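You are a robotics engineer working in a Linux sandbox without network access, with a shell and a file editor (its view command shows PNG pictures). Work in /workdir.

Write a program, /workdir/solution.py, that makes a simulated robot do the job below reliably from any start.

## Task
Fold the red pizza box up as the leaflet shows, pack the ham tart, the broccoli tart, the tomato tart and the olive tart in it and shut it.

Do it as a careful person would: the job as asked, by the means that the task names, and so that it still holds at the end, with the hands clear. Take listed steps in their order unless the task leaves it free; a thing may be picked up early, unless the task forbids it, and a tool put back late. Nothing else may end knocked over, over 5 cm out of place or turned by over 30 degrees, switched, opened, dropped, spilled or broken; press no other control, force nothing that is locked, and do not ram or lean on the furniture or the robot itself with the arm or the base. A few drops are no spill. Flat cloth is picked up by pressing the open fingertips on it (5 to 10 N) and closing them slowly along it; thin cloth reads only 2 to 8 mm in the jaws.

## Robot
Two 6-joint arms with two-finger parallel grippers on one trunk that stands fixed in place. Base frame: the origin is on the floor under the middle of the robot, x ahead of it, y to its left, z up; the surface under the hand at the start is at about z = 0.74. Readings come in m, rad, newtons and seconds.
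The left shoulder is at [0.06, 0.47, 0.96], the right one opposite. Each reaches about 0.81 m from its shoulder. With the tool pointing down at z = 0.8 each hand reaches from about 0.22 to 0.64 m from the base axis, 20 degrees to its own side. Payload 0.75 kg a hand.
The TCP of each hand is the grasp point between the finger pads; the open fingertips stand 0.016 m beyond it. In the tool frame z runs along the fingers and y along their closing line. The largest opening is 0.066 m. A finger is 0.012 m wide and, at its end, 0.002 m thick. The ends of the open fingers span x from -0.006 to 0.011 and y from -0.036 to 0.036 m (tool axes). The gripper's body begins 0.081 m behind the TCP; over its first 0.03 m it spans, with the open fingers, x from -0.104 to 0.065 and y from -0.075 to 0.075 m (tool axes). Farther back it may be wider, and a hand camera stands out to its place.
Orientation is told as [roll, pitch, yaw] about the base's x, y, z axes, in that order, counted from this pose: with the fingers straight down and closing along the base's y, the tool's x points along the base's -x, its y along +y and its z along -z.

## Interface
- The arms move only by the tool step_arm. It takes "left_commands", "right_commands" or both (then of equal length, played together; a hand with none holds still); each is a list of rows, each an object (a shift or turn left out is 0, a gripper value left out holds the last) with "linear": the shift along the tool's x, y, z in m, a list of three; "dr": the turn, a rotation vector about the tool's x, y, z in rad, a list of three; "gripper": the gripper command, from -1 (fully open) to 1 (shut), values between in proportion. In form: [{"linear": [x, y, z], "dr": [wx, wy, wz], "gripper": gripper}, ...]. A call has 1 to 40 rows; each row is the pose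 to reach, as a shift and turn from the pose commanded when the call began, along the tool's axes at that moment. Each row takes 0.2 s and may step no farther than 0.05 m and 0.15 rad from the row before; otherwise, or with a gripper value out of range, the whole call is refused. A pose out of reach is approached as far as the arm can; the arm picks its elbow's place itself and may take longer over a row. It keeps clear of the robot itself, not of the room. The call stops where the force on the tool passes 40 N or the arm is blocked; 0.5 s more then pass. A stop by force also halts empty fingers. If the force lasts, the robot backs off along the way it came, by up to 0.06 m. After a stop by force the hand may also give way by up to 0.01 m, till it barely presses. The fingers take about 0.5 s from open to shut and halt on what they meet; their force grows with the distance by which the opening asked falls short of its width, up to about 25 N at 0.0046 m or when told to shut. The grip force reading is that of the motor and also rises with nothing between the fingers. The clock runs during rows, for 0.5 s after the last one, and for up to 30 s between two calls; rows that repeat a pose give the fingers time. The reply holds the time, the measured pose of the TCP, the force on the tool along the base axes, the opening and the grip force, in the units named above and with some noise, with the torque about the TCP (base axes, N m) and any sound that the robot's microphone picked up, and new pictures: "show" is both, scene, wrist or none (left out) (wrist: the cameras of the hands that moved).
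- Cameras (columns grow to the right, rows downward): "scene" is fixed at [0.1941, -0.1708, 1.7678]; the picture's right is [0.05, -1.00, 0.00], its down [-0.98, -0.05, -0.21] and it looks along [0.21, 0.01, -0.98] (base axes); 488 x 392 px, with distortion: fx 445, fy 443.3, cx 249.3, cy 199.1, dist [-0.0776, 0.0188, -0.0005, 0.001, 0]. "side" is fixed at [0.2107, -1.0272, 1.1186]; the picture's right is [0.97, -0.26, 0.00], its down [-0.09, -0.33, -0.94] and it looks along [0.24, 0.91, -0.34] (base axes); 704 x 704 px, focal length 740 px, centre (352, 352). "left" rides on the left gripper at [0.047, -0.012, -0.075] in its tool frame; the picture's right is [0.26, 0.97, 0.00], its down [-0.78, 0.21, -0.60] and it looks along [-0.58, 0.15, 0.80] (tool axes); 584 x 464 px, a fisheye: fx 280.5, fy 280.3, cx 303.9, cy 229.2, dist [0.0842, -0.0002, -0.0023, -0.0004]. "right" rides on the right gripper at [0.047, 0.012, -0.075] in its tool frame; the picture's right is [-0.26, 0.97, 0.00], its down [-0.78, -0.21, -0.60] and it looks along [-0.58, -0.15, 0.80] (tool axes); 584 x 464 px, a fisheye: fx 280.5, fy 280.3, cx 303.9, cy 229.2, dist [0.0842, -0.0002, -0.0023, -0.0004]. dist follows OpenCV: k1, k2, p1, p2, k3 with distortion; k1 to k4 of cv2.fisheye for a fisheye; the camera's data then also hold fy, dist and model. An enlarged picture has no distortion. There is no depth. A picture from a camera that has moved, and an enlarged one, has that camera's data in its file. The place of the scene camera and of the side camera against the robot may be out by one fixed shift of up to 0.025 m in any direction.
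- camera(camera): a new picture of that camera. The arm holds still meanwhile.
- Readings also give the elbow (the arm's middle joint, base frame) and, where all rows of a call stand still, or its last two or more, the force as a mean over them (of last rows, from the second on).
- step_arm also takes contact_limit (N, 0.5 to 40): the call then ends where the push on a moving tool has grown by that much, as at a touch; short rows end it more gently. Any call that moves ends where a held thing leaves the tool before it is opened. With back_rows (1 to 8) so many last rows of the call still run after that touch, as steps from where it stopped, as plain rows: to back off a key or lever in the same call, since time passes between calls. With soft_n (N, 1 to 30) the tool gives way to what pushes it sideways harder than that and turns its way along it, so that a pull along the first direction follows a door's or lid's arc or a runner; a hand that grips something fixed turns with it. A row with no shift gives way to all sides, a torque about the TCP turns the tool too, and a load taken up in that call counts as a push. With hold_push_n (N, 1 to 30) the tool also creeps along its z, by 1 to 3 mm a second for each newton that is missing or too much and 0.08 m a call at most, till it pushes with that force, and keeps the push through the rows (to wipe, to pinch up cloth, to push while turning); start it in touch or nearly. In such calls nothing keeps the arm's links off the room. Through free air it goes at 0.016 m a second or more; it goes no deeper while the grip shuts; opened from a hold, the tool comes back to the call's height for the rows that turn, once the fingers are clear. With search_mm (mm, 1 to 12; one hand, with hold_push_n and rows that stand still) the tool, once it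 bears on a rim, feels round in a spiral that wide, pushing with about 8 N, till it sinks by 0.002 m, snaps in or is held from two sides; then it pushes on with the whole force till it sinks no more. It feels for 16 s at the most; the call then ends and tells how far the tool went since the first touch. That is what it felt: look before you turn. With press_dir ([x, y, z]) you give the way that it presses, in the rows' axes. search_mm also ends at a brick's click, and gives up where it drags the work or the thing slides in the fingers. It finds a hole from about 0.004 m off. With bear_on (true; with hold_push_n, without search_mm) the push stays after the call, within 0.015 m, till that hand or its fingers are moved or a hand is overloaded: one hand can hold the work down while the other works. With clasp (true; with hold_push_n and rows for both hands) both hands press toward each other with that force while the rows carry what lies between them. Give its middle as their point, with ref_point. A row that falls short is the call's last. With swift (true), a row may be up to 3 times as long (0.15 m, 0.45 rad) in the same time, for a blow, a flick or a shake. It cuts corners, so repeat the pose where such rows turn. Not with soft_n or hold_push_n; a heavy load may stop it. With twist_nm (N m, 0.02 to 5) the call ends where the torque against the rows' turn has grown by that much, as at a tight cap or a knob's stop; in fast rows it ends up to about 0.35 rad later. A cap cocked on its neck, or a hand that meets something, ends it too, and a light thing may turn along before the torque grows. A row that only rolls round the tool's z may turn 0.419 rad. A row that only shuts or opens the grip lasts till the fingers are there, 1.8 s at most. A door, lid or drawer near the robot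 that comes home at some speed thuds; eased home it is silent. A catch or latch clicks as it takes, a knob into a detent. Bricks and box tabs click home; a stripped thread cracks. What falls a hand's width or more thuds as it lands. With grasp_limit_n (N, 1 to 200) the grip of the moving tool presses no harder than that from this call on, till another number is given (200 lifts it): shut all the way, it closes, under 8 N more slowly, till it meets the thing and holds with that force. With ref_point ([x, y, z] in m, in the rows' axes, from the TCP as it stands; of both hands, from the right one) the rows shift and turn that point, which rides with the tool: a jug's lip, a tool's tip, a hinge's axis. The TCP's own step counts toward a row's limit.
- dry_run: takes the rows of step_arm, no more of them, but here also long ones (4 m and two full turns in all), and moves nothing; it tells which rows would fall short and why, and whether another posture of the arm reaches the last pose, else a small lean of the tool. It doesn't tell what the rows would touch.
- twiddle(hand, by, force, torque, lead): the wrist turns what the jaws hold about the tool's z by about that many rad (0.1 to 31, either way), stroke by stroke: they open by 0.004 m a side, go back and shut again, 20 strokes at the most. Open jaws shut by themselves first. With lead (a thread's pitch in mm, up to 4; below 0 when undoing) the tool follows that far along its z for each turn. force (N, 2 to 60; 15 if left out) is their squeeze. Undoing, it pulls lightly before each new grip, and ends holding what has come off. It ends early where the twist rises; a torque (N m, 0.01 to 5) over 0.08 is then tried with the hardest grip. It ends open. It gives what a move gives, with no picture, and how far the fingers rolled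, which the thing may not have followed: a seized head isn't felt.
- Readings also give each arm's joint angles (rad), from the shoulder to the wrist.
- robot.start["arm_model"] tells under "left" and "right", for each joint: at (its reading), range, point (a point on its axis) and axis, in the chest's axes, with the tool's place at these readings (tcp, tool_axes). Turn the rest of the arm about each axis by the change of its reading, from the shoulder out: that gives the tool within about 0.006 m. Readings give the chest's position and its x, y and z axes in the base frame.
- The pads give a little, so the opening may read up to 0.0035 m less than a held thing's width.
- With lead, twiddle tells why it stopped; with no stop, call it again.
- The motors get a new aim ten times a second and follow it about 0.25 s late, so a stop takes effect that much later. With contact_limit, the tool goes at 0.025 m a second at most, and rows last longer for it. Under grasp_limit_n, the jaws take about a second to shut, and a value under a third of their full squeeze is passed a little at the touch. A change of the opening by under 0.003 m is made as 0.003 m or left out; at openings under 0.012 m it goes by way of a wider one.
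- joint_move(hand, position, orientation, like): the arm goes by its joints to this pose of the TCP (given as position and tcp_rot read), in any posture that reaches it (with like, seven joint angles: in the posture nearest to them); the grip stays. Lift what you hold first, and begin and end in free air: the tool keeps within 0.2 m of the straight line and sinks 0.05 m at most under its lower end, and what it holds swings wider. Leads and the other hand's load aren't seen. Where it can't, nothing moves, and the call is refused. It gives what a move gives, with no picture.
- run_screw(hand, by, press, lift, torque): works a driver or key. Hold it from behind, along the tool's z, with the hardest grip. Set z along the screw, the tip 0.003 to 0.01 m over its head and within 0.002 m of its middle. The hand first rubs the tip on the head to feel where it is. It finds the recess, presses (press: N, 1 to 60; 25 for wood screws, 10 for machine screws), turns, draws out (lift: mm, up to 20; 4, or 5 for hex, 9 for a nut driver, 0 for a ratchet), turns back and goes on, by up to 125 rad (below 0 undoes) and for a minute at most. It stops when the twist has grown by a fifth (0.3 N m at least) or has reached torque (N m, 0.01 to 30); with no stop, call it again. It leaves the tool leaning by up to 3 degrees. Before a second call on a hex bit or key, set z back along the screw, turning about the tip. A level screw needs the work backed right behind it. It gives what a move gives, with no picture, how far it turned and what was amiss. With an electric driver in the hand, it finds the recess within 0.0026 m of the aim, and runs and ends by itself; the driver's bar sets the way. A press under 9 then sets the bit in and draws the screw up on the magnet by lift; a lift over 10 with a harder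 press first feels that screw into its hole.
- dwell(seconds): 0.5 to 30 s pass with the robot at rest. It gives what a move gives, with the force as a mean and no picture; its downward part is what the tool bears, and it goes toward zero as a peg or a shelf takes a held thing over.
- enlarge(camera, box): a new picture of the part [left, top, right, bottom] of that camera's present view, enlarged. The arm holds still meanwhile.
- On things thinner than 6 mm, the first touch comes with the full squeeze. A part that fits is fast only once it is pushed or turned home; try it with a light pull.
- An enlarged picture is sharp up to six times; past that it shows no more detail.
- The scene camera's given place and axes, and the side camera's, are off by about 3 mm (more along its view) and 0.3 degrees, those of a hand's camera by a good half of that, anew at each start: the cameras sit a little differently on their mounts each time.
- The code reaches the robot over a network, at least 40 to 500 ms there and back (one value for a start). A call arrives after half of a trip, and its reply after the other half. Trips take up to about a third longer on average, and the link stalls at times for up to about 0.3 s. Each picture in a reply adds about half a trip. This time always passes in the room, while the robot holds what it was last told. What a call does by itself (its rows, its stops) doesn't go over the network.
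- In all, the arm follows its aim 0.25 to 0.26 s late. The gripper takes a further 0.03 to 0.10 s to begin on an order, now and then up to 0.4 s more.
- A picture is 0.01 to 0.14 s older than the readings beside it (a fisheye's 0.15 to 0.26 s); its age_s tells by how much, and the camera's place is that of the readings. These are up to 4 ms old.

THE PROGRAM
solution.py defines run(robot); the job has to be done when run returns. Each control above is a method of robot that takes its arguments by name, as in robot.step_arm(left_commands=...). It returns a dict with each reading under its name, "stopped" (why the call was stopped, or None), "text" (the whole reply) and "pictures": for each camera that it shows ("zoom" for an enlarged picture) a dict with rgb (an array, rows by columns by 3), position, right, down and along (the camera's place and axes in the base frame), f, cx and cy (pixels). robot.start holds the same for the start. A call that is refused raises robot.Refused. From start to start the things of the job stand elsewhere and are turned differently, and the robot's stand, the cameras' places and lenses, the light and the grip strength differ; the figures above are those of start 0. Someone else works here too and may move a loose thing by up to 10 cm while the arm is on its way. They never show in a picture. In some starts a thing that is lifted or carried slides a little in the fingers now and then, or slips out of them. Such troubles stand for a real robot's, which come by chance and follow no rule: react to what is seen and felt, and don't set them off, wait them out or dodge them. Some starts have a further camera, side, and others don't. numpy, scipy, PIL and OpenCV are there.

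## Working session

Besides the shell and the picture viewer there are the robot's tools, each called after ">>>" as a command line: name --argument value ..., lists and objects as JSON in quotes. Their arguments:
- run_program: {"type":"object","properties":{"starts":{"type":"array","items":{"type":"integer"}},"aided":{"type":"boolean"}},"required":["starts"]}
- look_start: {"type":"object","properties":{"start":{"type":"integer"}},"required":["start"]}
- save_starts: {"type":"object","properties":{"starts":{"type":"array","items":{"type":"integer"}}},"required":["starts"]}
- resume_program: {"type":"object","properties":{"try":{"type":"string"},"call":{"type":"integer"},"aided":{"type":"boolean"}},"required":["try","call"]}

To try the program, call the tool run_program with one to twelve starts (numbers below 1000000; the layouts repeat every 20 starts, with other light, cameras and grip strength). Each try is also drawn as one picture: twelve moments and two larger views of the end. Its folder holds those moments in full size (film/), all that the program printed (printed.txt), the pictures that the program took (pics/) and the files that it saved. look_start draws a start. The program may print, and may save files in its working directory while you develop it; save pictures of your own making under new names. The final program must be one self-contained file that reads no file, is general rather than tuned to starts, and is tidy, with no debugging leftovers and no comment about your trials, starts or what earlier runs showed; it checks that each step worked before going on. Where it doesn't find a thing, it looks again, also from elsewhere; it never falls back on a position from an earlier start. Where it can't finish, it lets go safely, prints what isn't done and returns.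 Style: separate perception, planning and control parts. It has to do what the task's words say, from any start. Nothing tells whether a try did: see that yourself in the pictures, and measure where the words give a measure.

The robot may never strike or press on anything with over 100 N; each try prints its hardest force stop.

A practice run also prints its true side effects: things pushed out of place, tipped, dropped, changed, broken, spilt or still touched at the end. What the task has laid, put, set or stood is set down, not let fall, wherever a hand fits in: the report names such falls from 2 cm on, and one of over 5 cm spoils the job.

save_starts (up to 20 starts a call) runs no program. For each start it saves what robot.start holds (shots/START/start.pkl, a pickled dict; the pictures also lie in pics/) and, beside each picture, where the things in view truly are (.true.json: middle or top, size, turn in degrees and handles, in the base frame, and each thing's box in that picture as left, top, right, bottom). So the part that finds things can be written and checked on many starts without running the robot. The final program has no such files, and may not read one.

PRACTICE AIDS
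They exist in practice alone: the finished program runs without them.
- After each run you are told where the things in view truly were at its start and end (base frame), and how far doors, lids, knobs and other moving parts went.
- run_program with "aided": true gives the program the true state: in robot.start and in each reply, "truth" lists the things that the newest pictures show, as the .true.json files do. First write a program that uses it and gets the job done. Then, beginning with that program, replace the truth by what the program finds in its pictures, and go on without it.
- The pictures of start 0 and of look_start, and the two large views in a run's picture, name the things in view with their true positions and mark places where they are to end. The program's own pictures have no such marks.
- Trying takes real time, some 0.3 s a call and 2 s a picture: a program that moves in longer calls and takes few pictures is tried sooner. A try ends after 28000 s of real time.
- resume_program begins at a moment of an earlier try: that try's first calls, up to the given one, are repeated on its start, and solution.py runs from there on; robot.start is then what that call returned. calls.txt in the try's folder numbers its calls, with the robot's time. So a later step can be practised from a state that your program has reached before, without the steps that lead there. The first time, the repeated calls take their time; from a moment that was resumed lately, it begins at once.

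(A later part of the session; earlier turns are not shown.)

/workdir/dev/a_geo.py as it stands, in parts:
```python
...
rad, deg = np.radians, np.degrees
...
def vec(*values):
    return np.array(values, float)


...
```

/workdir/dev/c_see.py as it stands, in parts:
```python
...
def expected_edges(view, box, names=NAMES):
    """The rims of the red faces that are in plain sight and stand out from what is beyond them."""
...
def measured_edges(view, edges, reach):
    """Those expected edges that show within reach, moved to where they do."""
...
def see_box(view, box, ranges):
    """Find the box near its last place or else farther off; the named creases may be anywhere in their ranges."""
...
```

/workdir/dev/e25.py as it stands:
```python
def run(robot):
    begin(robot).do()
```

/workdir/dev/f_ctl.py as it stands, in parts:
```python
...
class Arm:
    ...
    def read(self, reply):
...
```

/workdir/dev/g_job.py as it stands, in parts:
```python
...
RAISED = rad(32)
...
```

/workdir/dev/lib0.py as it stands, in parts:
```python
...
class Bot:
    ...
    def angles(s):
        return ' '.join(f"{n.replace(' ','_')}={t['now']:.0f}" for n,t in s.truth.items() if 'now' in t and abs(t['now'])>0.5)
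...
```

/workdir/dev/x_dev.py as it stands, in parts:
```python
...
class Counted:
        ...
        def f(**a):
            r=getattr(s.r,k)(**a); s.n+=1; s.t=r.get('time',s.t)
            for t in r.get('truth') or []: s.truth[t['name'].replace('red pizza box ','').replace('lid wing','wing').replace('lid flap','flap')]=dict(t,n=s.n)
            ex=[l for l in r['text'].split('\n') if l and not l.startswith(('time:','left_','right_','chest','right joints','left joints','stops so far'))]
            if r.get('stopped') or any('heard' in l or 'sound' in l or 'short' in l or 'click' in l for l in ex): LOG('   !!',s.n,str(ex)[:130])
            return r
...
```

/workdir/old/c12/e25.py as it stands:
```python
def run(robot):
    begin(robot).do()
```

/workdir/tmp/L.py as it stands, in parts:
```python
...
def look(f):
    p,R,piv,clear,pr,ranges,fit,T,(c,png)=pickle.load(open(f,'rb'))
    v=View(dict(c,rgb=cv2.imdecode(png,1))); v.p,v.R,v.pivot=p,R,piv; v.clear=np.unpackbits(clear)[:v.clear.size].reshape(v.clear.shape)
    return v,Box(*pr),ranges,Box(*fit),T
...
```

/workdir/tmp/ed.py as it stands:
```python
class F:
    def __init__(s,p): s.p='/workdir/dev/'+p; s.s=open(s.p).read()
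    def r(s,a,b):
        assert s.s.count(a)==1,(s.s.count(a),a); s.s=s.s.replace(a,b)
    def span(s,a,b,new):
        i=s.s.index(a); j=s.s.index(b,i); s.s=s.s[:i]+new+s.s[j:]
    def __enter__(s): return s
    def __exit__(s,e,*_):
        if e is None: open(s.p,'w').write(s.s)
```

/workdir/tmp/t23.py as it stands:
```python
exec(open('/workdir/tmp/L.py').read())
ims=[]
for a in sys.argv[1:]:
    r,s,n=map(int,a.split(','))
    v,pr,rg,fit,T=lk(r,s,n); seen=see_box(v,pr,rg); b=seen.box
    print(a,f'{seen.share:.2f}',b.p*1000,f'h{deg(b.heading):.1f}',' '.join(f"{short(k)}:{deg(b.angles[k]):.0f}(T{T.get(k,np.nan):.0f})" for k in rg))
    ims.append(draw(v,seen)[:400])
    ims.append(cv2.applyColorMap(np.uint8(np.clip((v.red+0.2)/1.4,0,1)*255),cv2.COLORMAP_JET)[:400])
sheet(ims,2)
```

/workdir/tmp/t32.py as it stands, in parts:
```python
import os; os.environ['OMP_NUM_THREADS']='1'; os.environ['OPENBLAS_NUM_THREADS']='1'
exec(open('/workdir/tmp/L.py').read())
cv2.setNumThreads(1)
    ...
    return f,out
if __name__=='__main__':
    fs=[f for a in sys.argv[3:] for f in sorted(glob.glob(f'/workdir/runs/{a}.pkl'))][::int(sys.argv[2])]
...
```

```bash
cd /workdir && python3 - <<'E'
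exec(open('tmp/ed.py').read())
with F('g_job.py') as f:
    f.r('''            ranges = {crease: (max(self.box.angles[crease] - rad(8), 0.0), rad(102))}
''','''            ranges = {crease: (max(self.box.angles[crease] - rad(40), 0.0), rad(62 if before < RAISED else 102))}
''')
E
grep -h "BLOCKED\|!!" runs/070_*/log.txt runs/068_*/log.txt | sed 's/[0-9.]\+/N/g' | cut -c1-110 | sort | uniq -c | sort -rn | head -20
echo; grep -H "saw#" runs/070_*/log.txt | awk '{ if ($4<0.58) print }' | cut -c6-130 | grep -v start45
echo; grep -h "^lift" runs/070_*/log.txt runs/068_*/log.txt | grep -o 'T[0-9+]*' | sed 's/T//' | while read x; do echo $(($x)); done | sort -n | tail -8 | tr '\n' ' '
```

```text
     25    !! N ['stopped in row N (right hand): the force on the tool passed its limit at N N (the readings are from 
     23    !! N ['stopped in row N (right hand): the held thing left the tool; the commanded pose is now the measured 
     18    !! N ['heard: click, click']
      8    !! N ['right hand out of reach, approached as far as the arm can: row N (row N: joint N at its end (N is at
      3    !! N ['left hand out of reach, approached as far as the arm can: row N (row N: joint N at its end (N is at 
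      2    !! N ['stopped in row N (left hand): the force on the tool passed its limit at N N (the readings are from a
      2    !! N ['left hand out of reach, approached as far as the arm can: row N (row N: the arm would meet the other
      1 BLOCKED something is in the way of the right hand
      1    !! N ['heard: click, click', 'stopped in row N (left hand): the force on the tool passed its limit at N N (

070_start24/log.txt:  saw#351 n162 0.57 [ 397. -249.] z-0.4 h1.6 [ 4. -6.] iw:22!19
070_start24/log.txt:  saw#361 n166 0.56 [ 398. -258.] z-0.4 h2.5 [ 4. -6.] iw:30!26
070_start37/log.txt:  saw#926 n123 0.56 [ 391. -220.] z-1.0 h2.1 [-4. -9.] bw:92 lid:67 flap:52
070_start39/log.txt:  saw#774 n127 0.56 [ 387. -224.] z0.3 h0.7 [0. 3.] wt:90!79 bw:37 lid:4?
070_start40/log.txt:  saw#877 n121 0.54 [ 388. -218.] z-0.7 h2.5 [7. 4.] wt:90!79 bw:93 lid:65 flap:55
070_start40/log.txt:  saw#879 n150 0.52 [ 389. -218.] z-0.7 h3.0 [8. 4.] fw:93? wt:90!79 iw:90? bw:93 lid:65!68 flap:55 ls:87

89 90 90 91 92 95 98 101 
```

```bash
cd /workdir && cat dev/f_ctl.py
```

```text
# ---------------------------------------------------------------------------
# Control
# ---------------------------------------------------------------------------


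class Arm:
    """Turns true tool poses into commands, allowing for soft, sticky, offset joints."""

    STIFFNESS = vec(165, 245, 420, 50, 115, 15)
    FRICTION = vec(0.7, 4.5, 5.0, 2.5, 2.5, 2.5) * 0.001
    LOAD_FRICTION = vec(0, 28, 0, 0, 0, 0) * 0.001
    WEIGHT = 15.0
    SAG = vec(0, 49, 25, 70, 25, 0) * 0.001

    def __init__(self, side, reply):
        self.side = side
        self.kin = Kinematics(side)
        self.bias, self.lean = np.zeros(6), np.zeros(6)
        self.read(reply)
        view = View(reply["pictures"][side])
        self.mount = (self.read_R.T @ (view.p - self.read_p), self.read_R.T @ view.R)
        self.forget()
        self.restart()

    def read(self, reply):
        side = self.side
        self.read_p = np.array(reply[side + "_position"])
        self.read_R = Rotation.from_euler("xyz", reply[side + "_tcp_rot"]).as_matrix() @ TOOL_DOWN
        self.width = reply[side + "_width"]
        self.grip_force = reply[side + "_grip_force"]  # dev
        self.force = np.array(reply[side + "_contact_force"])  # dev
        q = self.kin.inverse(self.read_p, self.read_R)
        self.q = np.delete(reply[side + "_joint angles"], 2) if q is None else q

    def restart(self):
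        """After a stop the robot commands the pose that keeps the tool where it is."""
        self.goal = Way(*self.pose(), self.goal.width)
        self.lean[:] = 0
        self.command = (self.read_p, self.read_R) if self.joints(self.goal) is None else self.aim(self.goal)
        self.adrift = True

    def forget(self):
        """Drop the calibration."""
        self.offset, self.shift, self.seat = np.zeros(6), np.zeros(3), np.zeros(6)
        self.goal = Way(*self.pose(), self.width)

    def pose(self, q=None):
        """Where the tool truly is at these (or the present) joint readings."""
        p, R = self.kin.forward((self.q if q is None else q) + self.offset)
        return p + self.shift, R

    def camera(self, q=None):
        p, R = self.pose(q)
        return p + R @ (self.mount[0] + self.seat[:3]), R @ rot(self.seat[3:]) @ self.mount[1]

    def view(self, picture):
        view = View(picture)
        view.mask_hand(self.read_p, self.read_R, self.width)
        view.p, view.R = self.camera()
        view.pivot = self.pose()[0]
        return view

    def joints(self, way):
        q = self.kin.inverse(way.p - self.shift, way.R)
        return None if q is None else q - self.offset

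    def posture(self, way):
        """The joint readings for a pose that has to be reached."""
        q = self.joints(way)
        if q is None:
            raise Failure(f"the {self.side} hand can't reach that far")
        return q

    def within_reach(self, way):
        return way.shifted(-self.kin.overreach(way.p - self.shift, way.R))

    def margin(self, ways):
        """The least room (rad) left in any joint along a path; below 0 if the arm can't follow it."""
        postures = [self.joints(way) for way in ways]
        room = min(map(self.kin.margin, postures))
        return -0.1 if room > 0 and np.ptp([q[5] for q in postures]) > np.pi else room

    def aim(self, way):
        """The pose to command so that the tool comes to rest at the way point."""
        q, before = self.posture(way), self.joints(self.goal)
        if before is not None:
            self.lean = np.clip(self.lean + (q - before) / 0.002, -1, 1)
            self.bias *= np.exp(-np.abs(q - before).max() / 0.3)
        self.goal = way
        p, R, axes, points = self.kin.chain(q)
        lever = np.cross(axes, p - 0.1 * R[:, 2] - points)[:, 2]
        borne = max(0.0, 1 + way.force[2] / self.WEIGHT)
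        friction = self.lean * (self.FRICTION + self.LOAD_FRICTION * np.abs(lever) * borne)
        load = (np.cross(axes, p - points) @ way.force + axes @ way.torque) / self.STIFFNESS
        return self.kin.forward(q + self.bias + friction + self.SAG * lever + load)

    def learn_error(self):
        """Fold what is left of the position error into the next commands."""
        error = self.posture(self.goal) - self.q
        off = np.abs(error) > 0.0008
        self.bias = np.clip(self.bias + error * off, -0.03, 0.03)
        self.lean = np.where(off, np.sign(error), self.lean)

    def error(self):
        return np.linalg.norm(self.pose()[0] - self.goal.p)


class Rig:
    """The robot: plays paths on its arms and takes pictures."""

    ROW_SHIFT, ROW_TURN, ROWS = 0.048, 0.145, 40

    def __init__(self, robot):
        self.robot = robot
        self.reply = robot.start
        self.clicks = 0
        self.arms = {side: Arm(side, robot.start) for side in ("left", "right")}
        self.left, self.right = self.arms["left"], self.arms["right"]

    def note(self, reply):
        if "left_position" in reply:
            self.reply = reply
            self.clicks += sum(line.count("click") for line in reply["text"].splitlines() if line.startswith("heard"))
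            for arm in self.arms.values():
                arm.read(reply)
        return reply

    def anchor(self, arm):
        """Make the commanded pose known exactly; only in free air."""
        p, R = arm.aim(Way(*arm.pose(), arm.goal.width))
        angles = Rotation.from_matrix(R @ TOOL_DOWN).as_euler("xyz")
        self.note(self.robot.joint_move(hand=arm.side, position=p.tolist(), orientation=angles.tolist()))
        arm.command, arm.adrift = (p, R), False

    def play(self, paths, speed=0.03, turn=0.1, hold=1, **options):
        """Move arms through their way points (speed in m, turn in rad a row); True unless stopped."""
        rows = {arm: self._rows(arm, ways, speed, turn) for arm, ways in paths.items()}
        count = max(len(r) for r in rows.values()) + hold
        for r in rows.values():
            r += [r[-1]] * (count - len(r))
        for first in range(0, count, self.ROWS):
            calls = {}
            for arm, r in rows.items():
                part, (p0, R0) = r[first:first + self.ROWS], arm.command
                calls[arm.side + "_commands"] = [
                    {"linear": (R0.T @ (w.p - p0)).tolist(), "dr": rotvec(R0.T @ w.R).tolist(),
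                     "gripper": float(np.clip(1 - 2 * w.width / OPEN, -1, 1))} for w in part]
                arm.command = (part[-1].p, part[-1].R)
            reply = self.note(self.robot.step_arm(**calls, **options))
            for arm in self.arms.values():
                arm.adrift |= f"{arm.side} hand out of reach" in reply["text"]
                if reply["stopped"]:
                    arm.restart()
            if reply["stopped"]:
                return False
        return True

    def _rows(self, arm, ways, speed, turn):
        def steps(a, b, shift, angle):
            need = max(np.linalg.norm(b.p - a.p) / shift, np.linalg.norm(rotvec(a.R.T @ b.R)) / angle)
            count = max(1, int(np.ceil(need - 1e-6)))
            return [a.toward(b, (i + 1) / count) for i in range(count)]

        rows, last = [], Way(*arm.command, arm.goal.width)
        for way in ways:
            for step in steps(arm.goal, way, speed, turn):
                row = Way(*arm.aim(step), step.width)
                rows += steps(last, row, self.ROW_SHIFT, self.ROW_TURN)
                last = row
        return rows

    def move(self, arm, ways, **options):
        return self.play({arm: ways}, **options)

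    def withdraw(self, arm, ways, **options):
        """Follow a path that leads out of the work to its end, also if the hand is stopped on the way."""
        for _ in range(4):
            if self.move(arm, ways, **options):
                return
            nearest = np.argmin([np.linalg.norm(way.p - arm.goal.p) + 0.05 * np.linalg.norm(way.R - arm.goal.R)
                                 for way in ways])
            ways = ways[min(nearest + 1, len(ways) - 1):]
        raise Failure(f"the {arm.side} hand is stuck")

    def travel(self, arm, way, height, **options):
        """Go to a pose by way of a safe height, turning the wrist as its joints allow."""
        if arm.adrift:
            self.anchor(arm)
        start = replace(arm.goal, force=np.zeros(3), torque=np.zeros(3))
        ends = [arm.within_reach(w.shifted(Z * max(0.0, height - w.p[2]))) for w in (start, way)]
        q0, q1 = (arm.posture(w) for w in ends)
        count = 1 + int(np.abs(q1 - q0).max() / 0.12)
        ways = [arm.within_reach(replace(ends[0].toward(ends[1], t), R=arm.pose(q0 + (q1 - q0) * t)[1]))
                for t in np.linspace(0, 1, count + 1)]
        return self.move(arm, ways + [way], speed=0.04, turn=0.14, **options)

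    def approach(self, arm, ways, speed=0.014):
        """Close in by stages, making sure at each that nothing holds the hand back; then trim it."""
        for way in ways:
            ahead = unit(way.p - arm.goal.p + 1e-9)
            if not self.move(arm, [way], speed=speed) or (way.p - arm.pose()[0]) @ ahead > 10 * MM:
                arm.adrift = True
                raise Blocked(f"something is in the way of the {arm.side} hand")
        self.settle(arm)

    def check(self, *arms, tolerance=16 * MM):
        """Make sure that hands at work are about where they are meant to be."""
        for arm in arms:
            if self.reply["stopped"] or arm.error() > tolerance:
                raise Blocked(f"the {arm.side} hand is off its path")

    def dwell(self, seconds):
        self.note(self.robot.dwell(seconds=seconds))

    def picture(self, arm):
        """What the resting hand's camera sees."""
        return arm.view(self.note(self.robot.camera(camera=arm.side))["pictures"][arm.side])

    def settle(self, arm, tolerance=0.8 * MM, tries=3):
        """Trim a free hand onto its goal."""
        for _ in range(tries):
            if arm.error() < tolerance:
                break
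            arm.learn_error()
            self.move(arm, [arm.goal], hold=2)
```

```bash
cd /workdir && ./lg 070 40 | tail -19 | cut -c1-150 | grep -v '^tuck'; grep -H "saw#" runs/070_*/log.txt runs/068_*/log.txt | grep "lid:[5-7][0-9]" | awk '{printf "%s %s %s %s | ", substr($1,15,2), $3, $4, $8}'; python3 tmp/t23.py 70,40,877 70,37,926
```

```text
fork T90+59+54 [381. -223.] R [-0.5 -0.6 -2.] L [-1.2 1. -3.7]
69 T90+68+54 [381. -222.] R [-0.1 0.6 -0.1] L [-1.4 -0.9 -0.6]
s877 n121 0.54 [388. -218.] z-0.7 h2.5 [7. 4.] wt:90!79 bw:93 lid:65 flap:55
s879 n150 0.52 [389. -218.] z-0.7 h3.0 [8. 4.] fw:93? wt:90!79 iw:90? bw:93 lid:65!68 flap:55 ls:87 lw:90 lfe:89? lbe:83!90 r
s883 n153 0.80 [385. -216.] z-0.1 h0.7 [4. 6.] fw:90? wt:90!79 iw:90? bw:93 lid:65 flap:54 ls:90 lw:90 lfe:90? lbe:83!90 rs:9
83 T87+87+91 [381. -221.] R [-1.6 -0.9 -2.2] L [-1.7 -1.8 -1.8]
s897 n119 0.59 [387. -217.] z-1.1 h2.4 [6. 4.] wt:90!79 lid:87
rim 95.4
93 T88+94+85 [381. -221.] R [-1.5 -1.2 -0.7] L [1.7 0.8 -1.]
s903 n118 0.77 [389. -217.] z-1.2 h1.2 [8. 4.] wt:90!79 bw:88? lid:99!94 flap:72!85
## 11 shut the lid call 904 t 2078
22 n171 0.72 z1.0 | 24 n123 0.59 z-1.0 | 28 n162 0.70 z0.1 | 37 n123 0.56 z-1.0 | 39 n147 0.69 z0.5 | 40 n121 0.54 z-0.7 | 40 n150 0.52 z-0.7 | 40 n153 0.80 z-0.1 | 49 n139 0.68 z0.3 | 21 n122 0.54 z-0.7 | 21 n155 0.61 z0.0 | 23 n164 0.72 z0.4 | 26 n186 0.73 z-0.2 | 27 n116 0.63 z0.5 | 30 n123 0.54 z-0.4 | 30 n153 0.54 z-0.2 | 30 n157 0.68 z0.4 | 31 n189 0.85 z-0.2 | 32 n151 0.76 z-0.0 | 33 n167 0.72 z-1.3 | 34 n131 0.55 z-0.5 | 34 n136 0.47 z-0.6 | 34 n178 0.91 z0.1 | 35 n181 0.76 z0.3 | 36 n136 0.69 z-0.3 | 38 n144 0.64 z-0.4 | 70,40,877 0.52 [ 387.5 -217.7  739.3] h2.5 bw:93(T90) lid:65(T68) flap:55(T54)
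70,37,926 0.57 [ 391.2 -220.5  739. ] h2.1 bw:92(T90) lid:67(T69) flap:52(T53)
```

View /workdir/tmp/a.png

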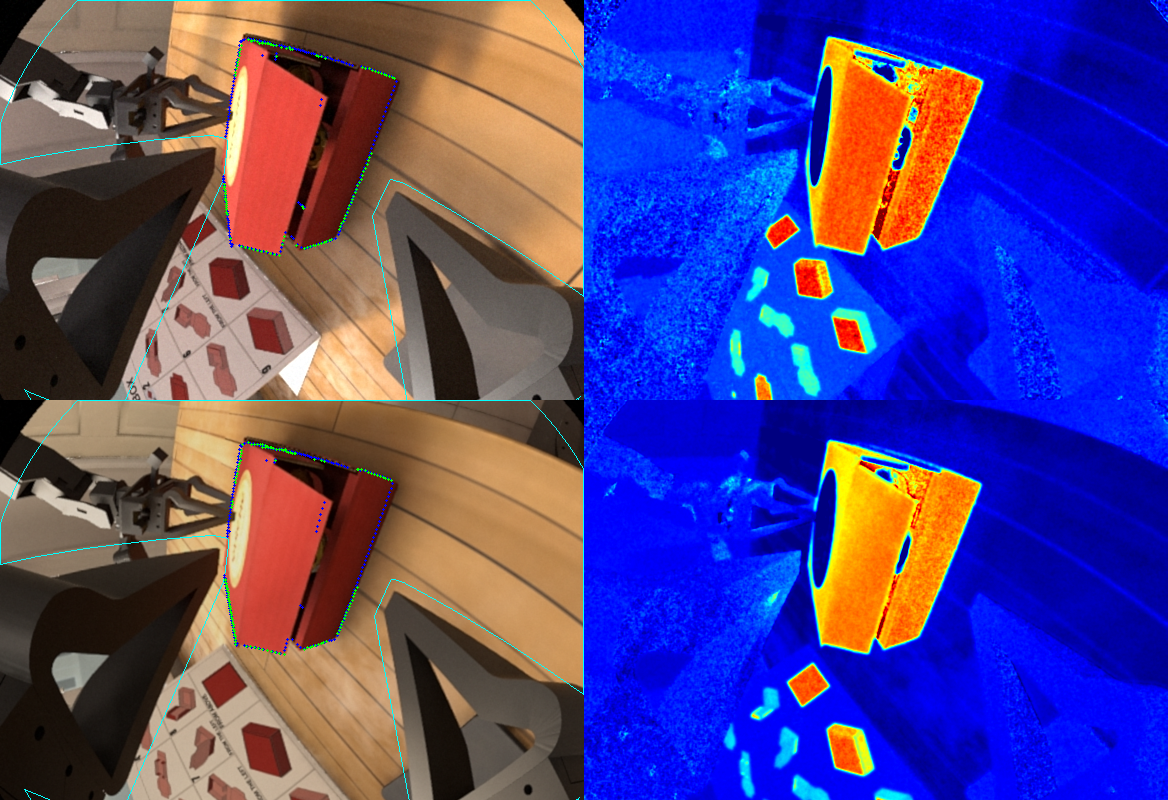

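```bash
cd /workdir && cat > tmp/t33.py <<'E'
import os; os.environ['OMP_NUM_THREADS']='1'; os.environ['OPENBLAS_NUM_THREADS']='1'
exec(open('/workdir/tmp/L.py').read())
cv2.setNumThreads(1)
from multiprocessing import Pool
def share(v,b,tol):
    e=expected_edges(v,b); e=e[~e.valleys]
    if len(e)==0: return 0
    m=measured_edges(v,e,tol)
    return len(m)/max(len(e),50)
def one(a):
    k,f=a; rng=np.random.default_rng(k)
    v,pr,rg,fit,T=look(f); out=[]
    for d in (rng.uniform(.03,.1),0.25):
        t=rng.uniform(0,7); s=see_box(v,replace(pr,p=pr.p+d*vec(np.cos(t),np.sin(t),0),heading=pr.heading+rng.normal(0,.15)),rg)
        out.append((np.linalg.norm(s.box.p-fit.p)*1000,s.share,share(v,s.box,3)))
    return f,out
if __name__=='__main__':
    fs=sorted(glob.glob('/workdir/runs/070_*/look*.pkl'))[::8]
    with Pool(2) as P: out=P.map(one,list(enumerate(fs)),2)
    for m in (0,1):
        o=np.array([x[m] for f,x in out]); good=o[:,0]<8
        np.set_printoptions(precision=2)
        print(m,'good',good.sum(),np.sort(o[good,1])[:6],np.sort(o[good,2])[:6],'bad',(~good).sum(),np.sort(o[~good,1])[::-1][:8],np.sort(o[~good,2])[::-1][:8])
    for f,x in out:
        if x[0][0]>8: print(f[14:],x[0])
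E
time python3 tmp/t33.py
```

```text
0 good 69 [0.55 0.55 0.59 0.64 0.65 0.66] [0.68 0.72 0.72 0.75 0.76 0.76] bad 6 [0.45 0.31 0.3  0.27 0.26 0.16] [0.57 0.44 0.38 0.33 0.3  0.29]
1 good 2 [0.81 0.87] [0.9  0.95] bad 73 [0.37 0.28 0.26 0.21 0.19 0.15 0.15 0.15] [0.51 0.36 0.36 0.28 0.28 0.27 0.27 0.26]
070_start24/look0614.pkl (np.float64(11.874027401255931), np.float64(0.29831932773109243), 0.4434389140271493)
070_start24/look0888.pkl (np.float64(115.19361317681633), np.float64(0.45136186770428016), 0.5714285714285714)
070_start37/look0906.pkl (np.float64(155.59149654203526), np.float64(0.2644927536231884), 0.2939068100358423)
070_start39/look0230.pkl (np.float64(10.149729246538632), np.float64(0.30697674418604654), 0.37962962962962965)
070_start39/look0906.pkl (np.float64(17.858627289533143), np.float64(0.16412213740458015), 0.32682926829268294)
070_start49/look0909.pkl (np.float64(12.70390231522918), np.float64(0.2727272727272727), 0.30392156862745096)
real	1m32.830s
user	3m2.505s
sys	0m0.342s
```

```bash
cd /workdir && python3 - <<'E'
exec(open('tmp/ed.py').read())
with F('g_job.py') as f:
    f.r('if seen.share > 0.55:','if seen.share > 0.5:')
E
./mk e25.py; timeout 500 python3 tmp/dry2.py 5 | tail -3; ./mkfinal; sed -n 1,40p solution.py
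```

```text
['5'] {'l:let_go': 0.04} (-268, 66) [(-268, 74), (-240, 97), (-240, 97)]
unused []
2070 lines []
"""Fold a pizza box from its flat blank, pack four tarts in it and shut it.

The box is tracked by fitting a hinged model of the blank to the wrist cameras'
pictures; the flat blank also serves to calibrate both arms. Card springs back,
so each crease is bent well past its angle, let go and measured, until it stays.
"""

from contextlib import contextmanager, suppress
from copy import copy
from dataclasses import dataclass, field, replace
from functools import cached_property, partial
from itertools import cycle

import cv2
import numpy as np
from scipy.ndimage import map_coordinates
from scipy.spatial.transform import Rotation

# ---------------------------------------------------------------------------
# Geometry
# ---------------------------------------------------------------------------

MM = 0.001
X, Y, Z = np.eye(3)
rad, deg = np.radians, np.degrees
TOOL_DOWN = np.diag([-1.0, 1.0, -1.0])
OPEN = 66 * MM


def vec(*values):
    return np.array(values, float)


def unit(v):
    return v / np.linalg.norm(v)


def rot(rotvec):
    return Rotation.from_rotvec(rotvec).as_matrix()
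```

>>> run_program --starts '[105,126,149,170,211,254,315,398,459,520,601,742]'

```text
start 105: the program ran to its end; ended at 1773 s after 724 calls; force stops 1, the hardest at 51 N; side effects: none; picture: runs/071_start105/film.png
truly, at the start (base frame, m): red pizza box middle [0.37, -0.272, 0.741], turned 172.0 degrees; ham tart middle [0.397, 0.124, 0.759], turned 90.0 degrees; red pizza box inside top [0.37, -0.273, 0.743], turned 172.0 degrees; broccoli tart middle [0.397, 0.036, 0.759], turned 160.0 degrees; tomato tart middle [0.537, 0.181, 0.756], turned -107.0 degrees; olive tart middle [0.485, 0.036, 0.759], turned -60.0 degrees; serving slate middle [0.441, 0.08, 0.744], turned -90.0 degrees; red pizza box right front ear middle [0.276, -0.139, 0.741], turned to -0.0 degrees (shut 90.0, open 0.0); red pizza box front wall middle [0.388, -0.155, 0.741], turned to -0.0 degrees (shut 90.0, open 0.0); red pizza box wall top middle [0.392, -0.125, 0.741], turned to -0.0 degrees (shut 90.0, open 0.0); red pizza box inner wall middle [0.396, -0.096, 0.741], turned to -0.0 degrees (shut 90.0, open 0.0); red pizza box right side middle [0.258, -0.255, 0.741], turned to 0.0 degrees (shut 90.0, open 0.0); red pizza box left front ear middle [0.499, -0.172, 0.741], turned to -0.0 degrees (shut 90.0, open 0.0); small salt pot middle [0.48, 0.41, 0.766], turned 90.0 degrees; red pizza box left side middle [0.482, -0.288, 0.741], turned to 0.0 degrees (shut 90.0, open 0.0); red pizza box right back ear middle [0.241, -0.372, 0.741], turned to 0.0 degrees (shut 90.0, open 0.0)
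truly, at the end (base frame, m): red pizza box middle [0.387, -0.223, 0.741], turned 179.0 degrees; ham tart middle [0.326, -0.043, 0.751], turned 60.0 degrees; red pizza box inside top [0.387, -0.225, 0.743], turned 179.0 degrees; broccoli tart middle [0.397, 0.036, 0.759], turned 160.0 degrees; tomato tart middle [0.557, 0.234, 0.751], turned -141.0 degrees; olive tart middle [0.485, 0.036, 0.759], turned -60.0 degrees; serving slate middle [0.441, 0.08, 0.744], turned -90.0 degrees; red pizza box wall top middle [0.388, -0.135, 0.795], turned to 79.0 degrees (shut 90.0, open 0.0); red pizza box front wall middle [0.388, -0.132, 0.768], turned to 89.6 degrees (shut 90.0, open 0.0); red pizza box inner wall middle [0.388, -0.139, 0.77], turned to 100.1 degrees (shut 90.0, open 0.0); red pizza box right front ear middle [0.331, -0.134, 0.768], turned to 89.6 degrees (shut 90.0, open 0.0); red pizza box left front ear middle [0.446, -0.136, 0.769], turned to 89.6 degrees (shut 90.0, open 0.0); red pizza box right side middle [0.3, -0.222, 0.768], turned to 89.2 degrees (shut 90.0, open 0.0); red pizza box left side middle [0.474, -0.225, 0.768], turned to 88.7 degrees (shut 90.0, open 0.0); small salt pot middle [0.48, 0.41, 0.766], turned 90.0 degrees; brunch quiche middle [0.415, 0.485, 0.751], turned 110.0 degrees
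truly, parts that move: red pizza box right front ear turns from 90 (shut) to 0 (open) degrees: -0 at the start, -27.9 to 134.9 on the way, 89.6 at the end; red pizza box front wall turns from 90 (shut) to 0 (open) degrees: -0 at the start, -0.2 to 92.5 on the way, 89.6 at the end; red pizza box wall top turns from 90 (shut) to 0 (open) degrees: -0 at the start, -1.3 to 80.7 on the way, 79 at the end; red pizza box inner wall turns from 90 (shut) to 0 (open) degrees: -0 at the start, -0 to 154.7 on the way, 100.1 at the end; red pizza box right side turns from 90 (shut) to 0 (open) degrees: 0 at the start, 0 to 146.7 on the way, 89.2 at the end; red pizza box left front ear turns from 90 (shut) to 0 (open) degrees: -0 at the start, -30.5 to 136.2 on the way, 89.6 at the end; red pizza box left side turns from 90 (shut) to 0 (open) degrees: 0 at the start, 0 to 148.9 on the way, 88.7 at the end; red pizza box right back ear turns from 90 (shut) to 0 (open) degrees: 0 at the start, -27.9 to 138.9 on the way, 85.2 at the end
Stopped: the ham tart is nowhere to be seen. Not done: pack the ham tart; pack the broccoli tart; pack the tomato tart; pack the olive tart; shut the lid.

start 126: the program ran to its end; ended at 2108 s after 898 calls; force stops 0; side effects: none; picture: runs/071_start126/film.png
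truly, at the start (base frame, m): red pizza box middle [0.377, -0.198, 0.741], turned 161.0 degrees; ham tart middle [0.485, 0.225, 0.757], turned 81.0 degrees; red pizza box inside top [0.377, -0.199, 0.743], turned 161.0 degrees; broccoli tart middle [0.414, 0.097, 0.759], turned 148.0 degrees; tomato tart middle [0.545, 0.157, 0.759], turned -108.0 degrees; olive tart middle [0.5, 0.079, 0.759], turned -72.0 degrees; serving slate middle [0.466, 0.131, 0.744], turned -102.0 degrees; red pizza box right side middle [0.27, -0.161, 0.741], turned to 0.0 degrees (shut 90.0, open 0.0); red pizza box right front ear middle [0.309, -0.05, 0.741], turned to -0.0 degrees (shut 90.0, open 0.0); red pizza box front wall middle [0.416, -0.086, 0.741], turned to -0.0 degrees (shut 90.0, open 0.0); red pizza box wall top middle [0.426, -0.058, 0.741], turned to -0.0 degrees (shut 90.0, open 0.0); red pizza box right back ear middle [0.232, -0.272, 0.741], turned to 0.0 degrees (shut 90.0, open 0.0); small salt pot middle [0.48, 0.46, 0.766], turned 90.0 degrees; red pizza box inner wall middle [0.435, -0.03, 0.741], turned to -0.0 degrees (shut 90.0, open 0.0); red pizza box back wall middle [0.339, -0.309, 0.741], turned to -0.0 degrees (shut 90.0, open 0.0); red pizza box left side middle [0.484, -0.235, 0.741], turned to -0.0 degrees (shut 90.0, open 0.0)
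truly, at the end (base frame, m): red pizza box middle [0.377, -0.215, 0.741], turned 179.0 degrees; ham tart middle [0.376, -0.27, 0.754], turned -41.0 degrees; red pizza box inside top [0.377, -0.217, 0.743], turned 179.0 degrees; broccoli tart middle [0.423, -0.226, 0.754], turned 132.0 degrees; tomato tart middle [0.336, -0.228, 0.754], turned 177.0 degrees; olive tart middle [0.378, -0.183, 0.754], turned -103.0 degrees; red pizza box lid middle [0.376, -0.222, 0.791], turned to 94.5 degrees (shut 90.0, open 0.0); red pizza box right back ear middle [0.318, -0.303, 0.768], turned to 89.5 degrees (shut 90.0, open 0.0); red pizza box right lid wing middle [0.294, -0.219, 0.77], turned to 88.1 degrees (shut 90.0, open 0.0); red pizza box back wall middle [0.376, -0.308, 0.768], turned to 87.7 degrees (shut 90.0, open 0.0); red pizza box right side middle [0.29, -0.214, 0.768], turned to 89.7 degrees (shut 90.0, open 0.0); red pizza box left back ear middle [0.433, -0.304, 0.768], turned to 89.5 degrees (shut 90.0, open 0.0); red pizza box wall top middle [0.377, -0.127, 0.795], turned to 82.9 degrees (shut 90.0, open 0.0); red pizza box left lid wing middle [0.459, -0.221, 0.77], turned to 88.1 degrees (shut 90.0, open 0.0); red pizza box right front ear middle [0.32, -0.126, 0.768], turned to 89.6 degrees (shut 90.0, open 0.0); red pizza box left side middle [0.463, -0.216, 0.768], turned to 89.7 degrees (shut 90.0, open 0.0)
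truly, parts that move: red pizza box right side turns from 90 (shut) to 0 (open) degrees: 0 at the start, 0 to 146.7 on the way, 89.7 at the end; red pizza box right front ear turns from 90 (shut) to 0 (open) degrees: -0 at the start, -27.9 to 136.6 on the way, 89.6 at the end; red pizza box front wall turns from 90 (shut) to 0 (open) degrees: -0 at the start, -0.1 to 93.5 on the way, 89.5 at the end; red pizza box wall top turns from 90 (shut) to 0 (open) degrees: -0 at the start, -2.2 to 84.8 on the way, 82.9 at the end; red pizza box right back ear turns from 90 (shut) to 0 (open) degrees: 0 at the start, -27.9 to 140 on the way, 89.5 at the end; red pizza box inner wall turns from 90 (shut) to 0 (open) degrees: -0 at the start, -0 to 154.9 on the way, 96.2 at the end; red pizza box back wall turns from 90 (shut) to 0 (open) degrees: -0 at the start, -2.1 to 90.5 on the way, 87.7 at the end; red pizza box left side turns from 90 (shut) to 0 (open) degrees: -0 at the start, -0 to 147.9 on the way, 89.7 at the end
The box is folded up, packed and shut.

start 149: the program ran to its end; ended at 2243 s after 860 calls; force stops 0; side effects: none; picture: runs/071_start149/film.png
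truly, at the start (base frame, m): red pizza box middle [0.339, -0.308, 0.741], turned 175.0 degrees; ham tart middle [0.313, 0.109, 0.757], turned 82.0 degrees; red pizza box inside top [0.339, -0.31, 0.743], turned 175.0 degrees; broccoli tart middle [0.365, 0.007, 0.759], turned 158.0 degrees; tomato tart middle [0.402, 0.107, 0.759], turned 16.0 degrees; olive tart middle [0.51, -0.047, 0.756], turned 122.0 degrees; red pizza box left back ear middle [0.442, -0.434, 0.741], turned to 0.0 degrees (shut 90.0, open 0.0); red pizza box left side middle [0.452, -0.317, 0.741], turned to 0.0 degrees (shut 90.0, open 0.0); red pizza box back wall middle [0.329, -0.426, 0.741], turned to -0.0 degrees (shut 90.0, open 0.0); serving slate middle [0.41, 0.049, 0.744], turned -92.0 degrees; box leaflet middle [0.678, -0.338, 0.873], turned -91.0 degrees; red pizza box left lid wing middle [0.423, -0.55, 0.741], turned to 0.0 degrees (shut 90.0, open 0.0); red pizza box lid middle [0.32, -0.538, 0.741], turned to 0.0 degrees (shut 90.0, open 0.0); red pizza box inner wall middle [0.353, -0.131, 0.741], turned to -0.0 degrees (shut 90.0, open 0.0); red pizza box left front ear middle [0.461, -0.2, 0.741], turned to -0.0 degrees (shut 90.0, open 0.0); red pizza box right back ear middle [0.217, -0.416, 0.741], turned to 0.0 degrees (shut 90.0, open 0.0)
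truly, at the end (base frame, m): red pizza box middle [0.386, -0.208, 0.741], turned 179.0 degrees; ham tart middle [0.389, -0.268, 0.754], turned 116.0 degrees; red pizza box inside top [0.386, -0.21, 0.743], turned 179.0 degrees; broccoli tart middle [0.431, -0.22, 0.754], turned 159.0 degrees; tomato tart middle [0.345, -0.22, 0.754], turned 17.0 degrees; olive tart middle [0.384, -0.174, 0.754], turned 48.0 degrees; red pizza box lid middle [0.386, -0.215, 0.791], turned to 94.5 degrees (shut 90.0, open 0.0); red pizza box right back ear middle [0.328, -0.296, 0.768], turned to 89.5 degrees (shut 90.0, open 0.0); red pizza box back wall middle [0.385, -0.301, 0.768], turned to 87.7 degrees (shut 90.0, open 0.0); red pizza box right lid wing middle [0.304, -0.212, 0.77], turned to 88.1 degrees (shut 90.0, open 0.0); red pizza box right side middle [0.3, -0.207, 0.768], turned to 89.7 degrees (shut 90.0, open 0.0); red pizza box left back ear middle [0.443, -0.298, 0.768], turned to 89.5 degrees (shut 90.0, open 0.0); red pizza box wall top middle [0.387, -0.12, 0.795], turned to 78.4 degrees (shut 90.0, open 0.0); small salt pot middle [0.43, 0.36, 0.766], turned 90.0 degrees; red pizza box left lid wing middle [0.468, -0.214, 0.77], turned to 89.5 degrees (shut 90.0, open 0.0); red pizza box left side middle [0.473, -0.209, 0.768], turned to 89.7 degrees (shut 90.0, open 0.0)
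truly, parts that move: red pizza box left back ear turns from 90 (shut) to 0 (open) degrees: 0 at the start, -41.6 to 139.4 on the way, 89.5 at the end; red pizza box left side turns from 90 (shut) to 0 (open) degrees: 0 at the start, 0 to 150.2 on the way, 89.7 at the end; red pizza box back wall turns from 90 (shut) to 0 (open) degrees: -0 at the start, -2.1 to 90.5 on the way, 87.7 at the end; red pizza box left lid wing turns from 90 (shut) to 0 (open) degrees: 0 at the start, 0 to 150.5 on the way, 89.5 at the end; red pizza box lid turns from 90 (shut) to 0 (open) degrees: 0 at the start, 0 to 94.5 on the way, 94.5 at the end; red pizza box inner wall turns from 90 (shut) to 0 (open) degrees: -0 at the start, -0.5 to 155.3 on the way, 100.7 at the end; red pizza box left front ear turns from 90 (shut) to 0 (open) degrees: -0 at the start, -41.6 to 136.1 on the way, 89.6 at the end; red pizza box right back ear turns from 90 (shut) to 0 (open) degrees: 0 at the start, -36.9 to 135.9 on the way, 89.5 at the end
The box is folded up, packed and shut.

start 170: the program ran to its end; ended at 2002 s after 907 calls; force stops 0; side effects: none; picture: runs/071_start170/film.png
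truly, at the start (base frame, m): red pizza box middle [0.332, -0.176, 0.741], turned -155.0 degrees; ham tart middle [0.314, 0.185, 0.757], turned -21.0 degrees; red pizza box inside top [0.333, -0.178, 0.743], turned -155.0 degrees; broccoli tart middle [0.367, 0.058, 0.759], turned 55.0 degrees; tomato tart middle [0.439, 0.223, 0.759], turned -65.0 degrees; olive tart middle [0.484, 0.068, 0.759], turned 179.0 degrees; serving slate middle [0.41, 0.135, 0.744], turned -90.0 degrees; red pizza box left front ear middle [0.384, -0.022, 0.741], turned to -0.0 degrees (shut 90.0, open 0.0); red pizza box front wall middle [0.282, -0.069, 0.741], turned to -0.0 degrees (shut 90.0, open 0.0); red pizza box left side middle [0.434, -0.128, 0.741], turned to 0.0 degrees (shut 90.0, open 0.0); red pizza box wall top middle [0.269, -0.042, 0.741], turned to -0.0 degrees (shut 90.0, open 0.0); red pizza box right side middle [0.23, -0.224, 0.741], turned to 0.0 degrees (shut 90.0, open 0.0); red pizza box back wall middle [0.382, -0.283, 0.741], turned to -0.0 degrees (shut 90.0, open 0.0); red pizza box inner wall middle [0.256, -0.016, 0.741], turned to -0.0 degrees (shut 90.0, open 0.0); red pizza box right front ear middle [0.18, -0.118, 0.741], turned to -0.0 degrees (shut 90.0, open 0.0); red pizza box left back ear middle [0.484, -0.234, 0.741], turned to 0.0 degrees (shut 90.0, open 0.0)
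truly, at the end (base frame, m): red pizza box middle [0.385, -0.212, 0.741], turned 180.0 degrees; ham tart middle [0.388, -0.267, 0.754], turned 130.0 degrees; red pizza box inside top [0.385, -0.214, 0.743], turned 180.0 degrees; broccoli tart middle [0.435, -0.225, 0.754], turned -154.0 degrees; tomato tart middle [0.344, -0.223, 0.754], turned -112.0 degrees; olive tart middle [0.389, -0.181, 0.754], turned 147.0 degrees; red pizza box lid middle [0.385, -0.22, 0.791], turned to 94.5 degrees (shut 90.0, open 0.0); red pizza box right back ear middle [0.327, -0.301, 0.768], turned to 89.5 degrees (shut 90.0, open 0.0); red pizza box back wall middle [0.385, -0.305, 0.768], turned to 87.7 degrees (shut 90.0, open 0.0); red pizza box right lid wing middle [0.303, -0.217, 0.77], turned to 90.6 degrees (shut 90.0, open 0.0); red pizza box right side middle [0.298, -0.212, 0.768], turned to 89.7 degrees (shut 90.0, open 0.0); red pizza box left back ear middle [0.442, -0.301, 0.768], turned to 89.5 degrees (shut 90.0, open 0.0); red pizza box wall top middle [0.385, -0.124, 0.795], turned to 78.5 degrees (shut 90.0, open 0.0); red pizza box left lid wing middle [0.467, -0.217, 0.77], turned to 88.1 degrees (shut 90.0, open 0.0); red pizza box left side middle [0.471, -0.212, 0.768], turned to 89.7 degrees (shut 90.0, open 0.0); red pizza box right front ear middle [0.327, -0.124, 0.768], turned to 89.6 degrees (shut 90.0, open 0.0)
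truly, parts that move: red pizza box left front ear turns from 90 (shut) to 0 (open) degrees: -0 at the start, -27.8 to 139.8 on the way, 89.6 at the end; red pizza box front wall turns from 90 (shut) to 0 (open) degrees: -0 at the start, -0.2 to 91.8 on the way, 89.6 at the end; red pizza box left side turns from 90 (shut) to 0 (open) degrees: 0 at the start, 0 to 148 on the way, 89.7 at the end; red pizza box wall top turns from 90 (shut) to 0 (open) degrees: -0 at the start, -2.2 to 80.4 on the way, 78.5 at the end; red pizza box right side turns from 90 (shut) to 0 (open) degrees: 0 at the start, 0 to 149.7 on the way, 89.7 at the end; red pizza box back wall turns from 90 (shut) to 0 (open) degrees: -0 at the start, -0.2 to 90.5 on the way, 87.7 at the end; red pizza box inner wall turns from 90 (shut) to 0 (open) degrees: -0 at the start, -0 to 155 on the way, 100.5 at the end; red pizza box right front ear turns from 90 (shut) to 0 (open) degrees: -0 at the start, -40.2 to 136.5 on the way, 89.6 at the end
The box is folded up, packed and shut.

start 211: the program ran to its end; ended at 2299 s after 899 calls; force stops 1, the hardest at 57 N; side effects: none; picture: runs/071_start211/film.png
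truly, at the start (base frame, m): red pizza box middle [0.447, -0.181, 0.741], turned 158.0 degrees; ham tart middle [0.406, 0.245, 0.759], turned -76.0 degrees; red pizza box inside top [0.446, -0.183, 0.743], turned 158.0 degrees; broccoli tart middle [0.423, 0.16, 0.759], turned 168.0 degrees; tomato tart middle [0.542, 0.201, 0.759], turned -85.0 degrees; olive tart middle [0.542, 0.089, 0.759], turned -22.0 degrees; red pizza box right side middle [0.342, -0.139, 0.741], turned to -0.0 degrees (shut 90.0, open 0.0); red pizza box right back ear middle [0.298, -0.248, 0.741], turned to 0.0 degrees (shut 90.0, open 0.0); red pizza box right front ear middle [0.386, -0.03, 0.741], turned to -0.0 degrees (shut 90.0, open 0.0); serving slate middle [0.476, 0.16, 0.744], turned -98.0 degrees; red pizza box back wall middle [0.402, -0.291, 0.741], turned to -0.0 degrees (shut 90.0, open 0.0); red pizza box front wall middle [0.491, -0.071, 0.741], turned to -0.0 degrees (shut 90.0, open 0.0); red pizza box wall top middle [0.502, -0.044, 0.741], turned to -0.0 degrees (shut 90.0, open 0.0); red pizza box right lid wing middle [0.263, -0.36, 0.741], turned to 0.0 degrees (shut 90.0, open 0.0); red pizza box inner wall middle [0.513, -0.016, 0.741], turned to -0.0 degrees (shut 90.0, open 0.0); red pizza box left side middle [0.551, -0.224, 0.741], turned to -0.0 degrees (shut 90.0, open 0.0)
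truly, at the end (base frame, m): red pizza box middle [0.392, -0.223, 0.741], turned -179.0 degrees; ham tart middle [0.393, -0.279, 0.754], turned 162.0 degrees; red pizza box inside top [0.392, -0.224, 0.743], turned -179.0 degrees; broccoli tart middle [0.436, -0.234, 0.754], turned 138.0 degrees; tomato tart middle [0.347, -0.235, 0.754], turned -147.0 degrees; olive tart middle [0.389, -0.193, 0.754], turned -53.0 degrees; red pizza box lid middle [0.392, -0.23, 0.791], turned to 94.4 degrees (shut 90.0, open 0.0); red pizza box right back ear middle [0.336, -0.312, 0.768], turned to 89.5 degrees (shut 90.0, open 0.0); red pizza box right lid wing middle [0.311, -0.229, 0.77], turned to 93.3 degrees (shut 90.0, open 0.0); red pizza box back wall middle [0.394, -0.315, 0.768], turned to 87.7 degrees (shut 90.0, open 0.0); red pizza box right side middle [0.305, -0.224, 0.768], turned to 89.7 degrees (shut 90.0, open 0.0); red pizza box wall top middle [0.39, -0.134, 0.795], turned to 88.6 degrees (shut 90.0, open 0.0); red pizza box left back ear middle [0.451, -0.31, 0.768], turned to 89.5 degrees (shut 90.0, open 0.0); red pizza box left lid wing middle [0.474, -0.226, 0.77], turned to 90.5 degrees (shut 90.0, open 0.0); red pizza box right front ear middle [0.333, -0.135, 0.768], turned to 89.6 degrees (shut 90.0, open 0.0); red pizza box left side middle [0.479, -0.221, 0.768], turned to 89.7 degrees (shut 90.0, open 0.0)
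truly, parts that move: red pizza box right side turns from 90 (shut) to 0 (open) degrees: -0 at the start, -0 to 146.6 on the way, 89.7 at the end; red pizza box right back ear turns from 90 (shut) to 0 (open) degrees: 0 at the start, -27.9 to 138.1 on the way, 89.5 at the end; red pizza box right front ear turns from 90 (shut) to 0 (open) degrees: -0 at the start, -27.9 to 135.5 on the way, 89.6 at the end; red pizza box back wall turns from 90 (shut) to 0 (open) degrees: -0 at the start, -1.9 to 90.5 on the way, 87.7 at the end; red pizza box front wall turns from 90 (shut) to 0 (open) degrees: -0 at the start, -0.1 to 90.5 on the way, 89.5 at the end; red pizza box wall top turns from 90 (shut) to 0 (open) degrees: -0 at the start, -4.1 to 92.5 on the way, 88.6 at the end; red pizza box right lid wing turns from 90 (shut) to 0 (open) degrees: 0 at the start, 0 to 157.1 on the way, 93.3 at the end; red pizza box inner wall turns from 90 (shut) to 0 (open) degrees: -0 at the start, -0 to 155.1 on the way, 90.6 at the end
The box is folded up, packed and shut.

start 254: the program ran to its end; ended at 2286 s after 960 calls; force stops 1, the hardest at 50 N; side effects: none; picture: runs/071_start254/film.png
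truly, at the start (base frame, m): red pizza box middle [0.416, -0.191, 0.741], turned 141.0 degrees; ham tart middle [0.415, 0.287, 0.759], turned 120.0 degrees; red pizza box inside top [0.415, -0.192, 0.743], turned 141.0 degrees; broccoli tart middle [0.377, 0.121, 0.759], turned -17.0 degrees; tomato tart middle [0.537, 0.225, 0.759], turned 13.0 degrees; olive tart middle [0.521, 0.095, 0.758], turned 141.0 degrees; red pizza box right side middle [0.328, -0.119, 0.741], turned to 0.0 degrees (shut 90.0, open 0.0); serving slate middle [0.458, 0.199, 0.744], turned -97.0 degrees; red pizza box right back ear middle [0.254, -0.21, 0.741], turned to 0.0 degrees (shut 90.0, open 0.0); red pizza box back wall middle [0.341, -0.282, 0.741], turned to -0.0 degrees (shut 90.0, open 0.0); red pizza box right front ear middle [0.403, -0.028, 0.741], turned to -0.0 degrees (shut 90.0, open 0.0); red pizza box front wall middle [0.491, -0.099, 0.741], turned to -0.0 degrees (shut 90.0, open 0.0); red pizza box wall top middle [0.51, -0.076, 0.741], turned to -0.0 degrees (shut 90.0, open 0.0); red pizza box right lid wing middle [0.188, -0.308, 0.741], turned to 0.0 degrees (shut 90.0, open 0.0); red pizza box left side middle [0.504, -0.262, 0.741], turned to -0.0 degrees (shut 90.0, open 0.0); red pizza box inner wall middle [0.528, -0.053, 0.741], turned to -0.0 degrees (shut 90.0, open 0.0)
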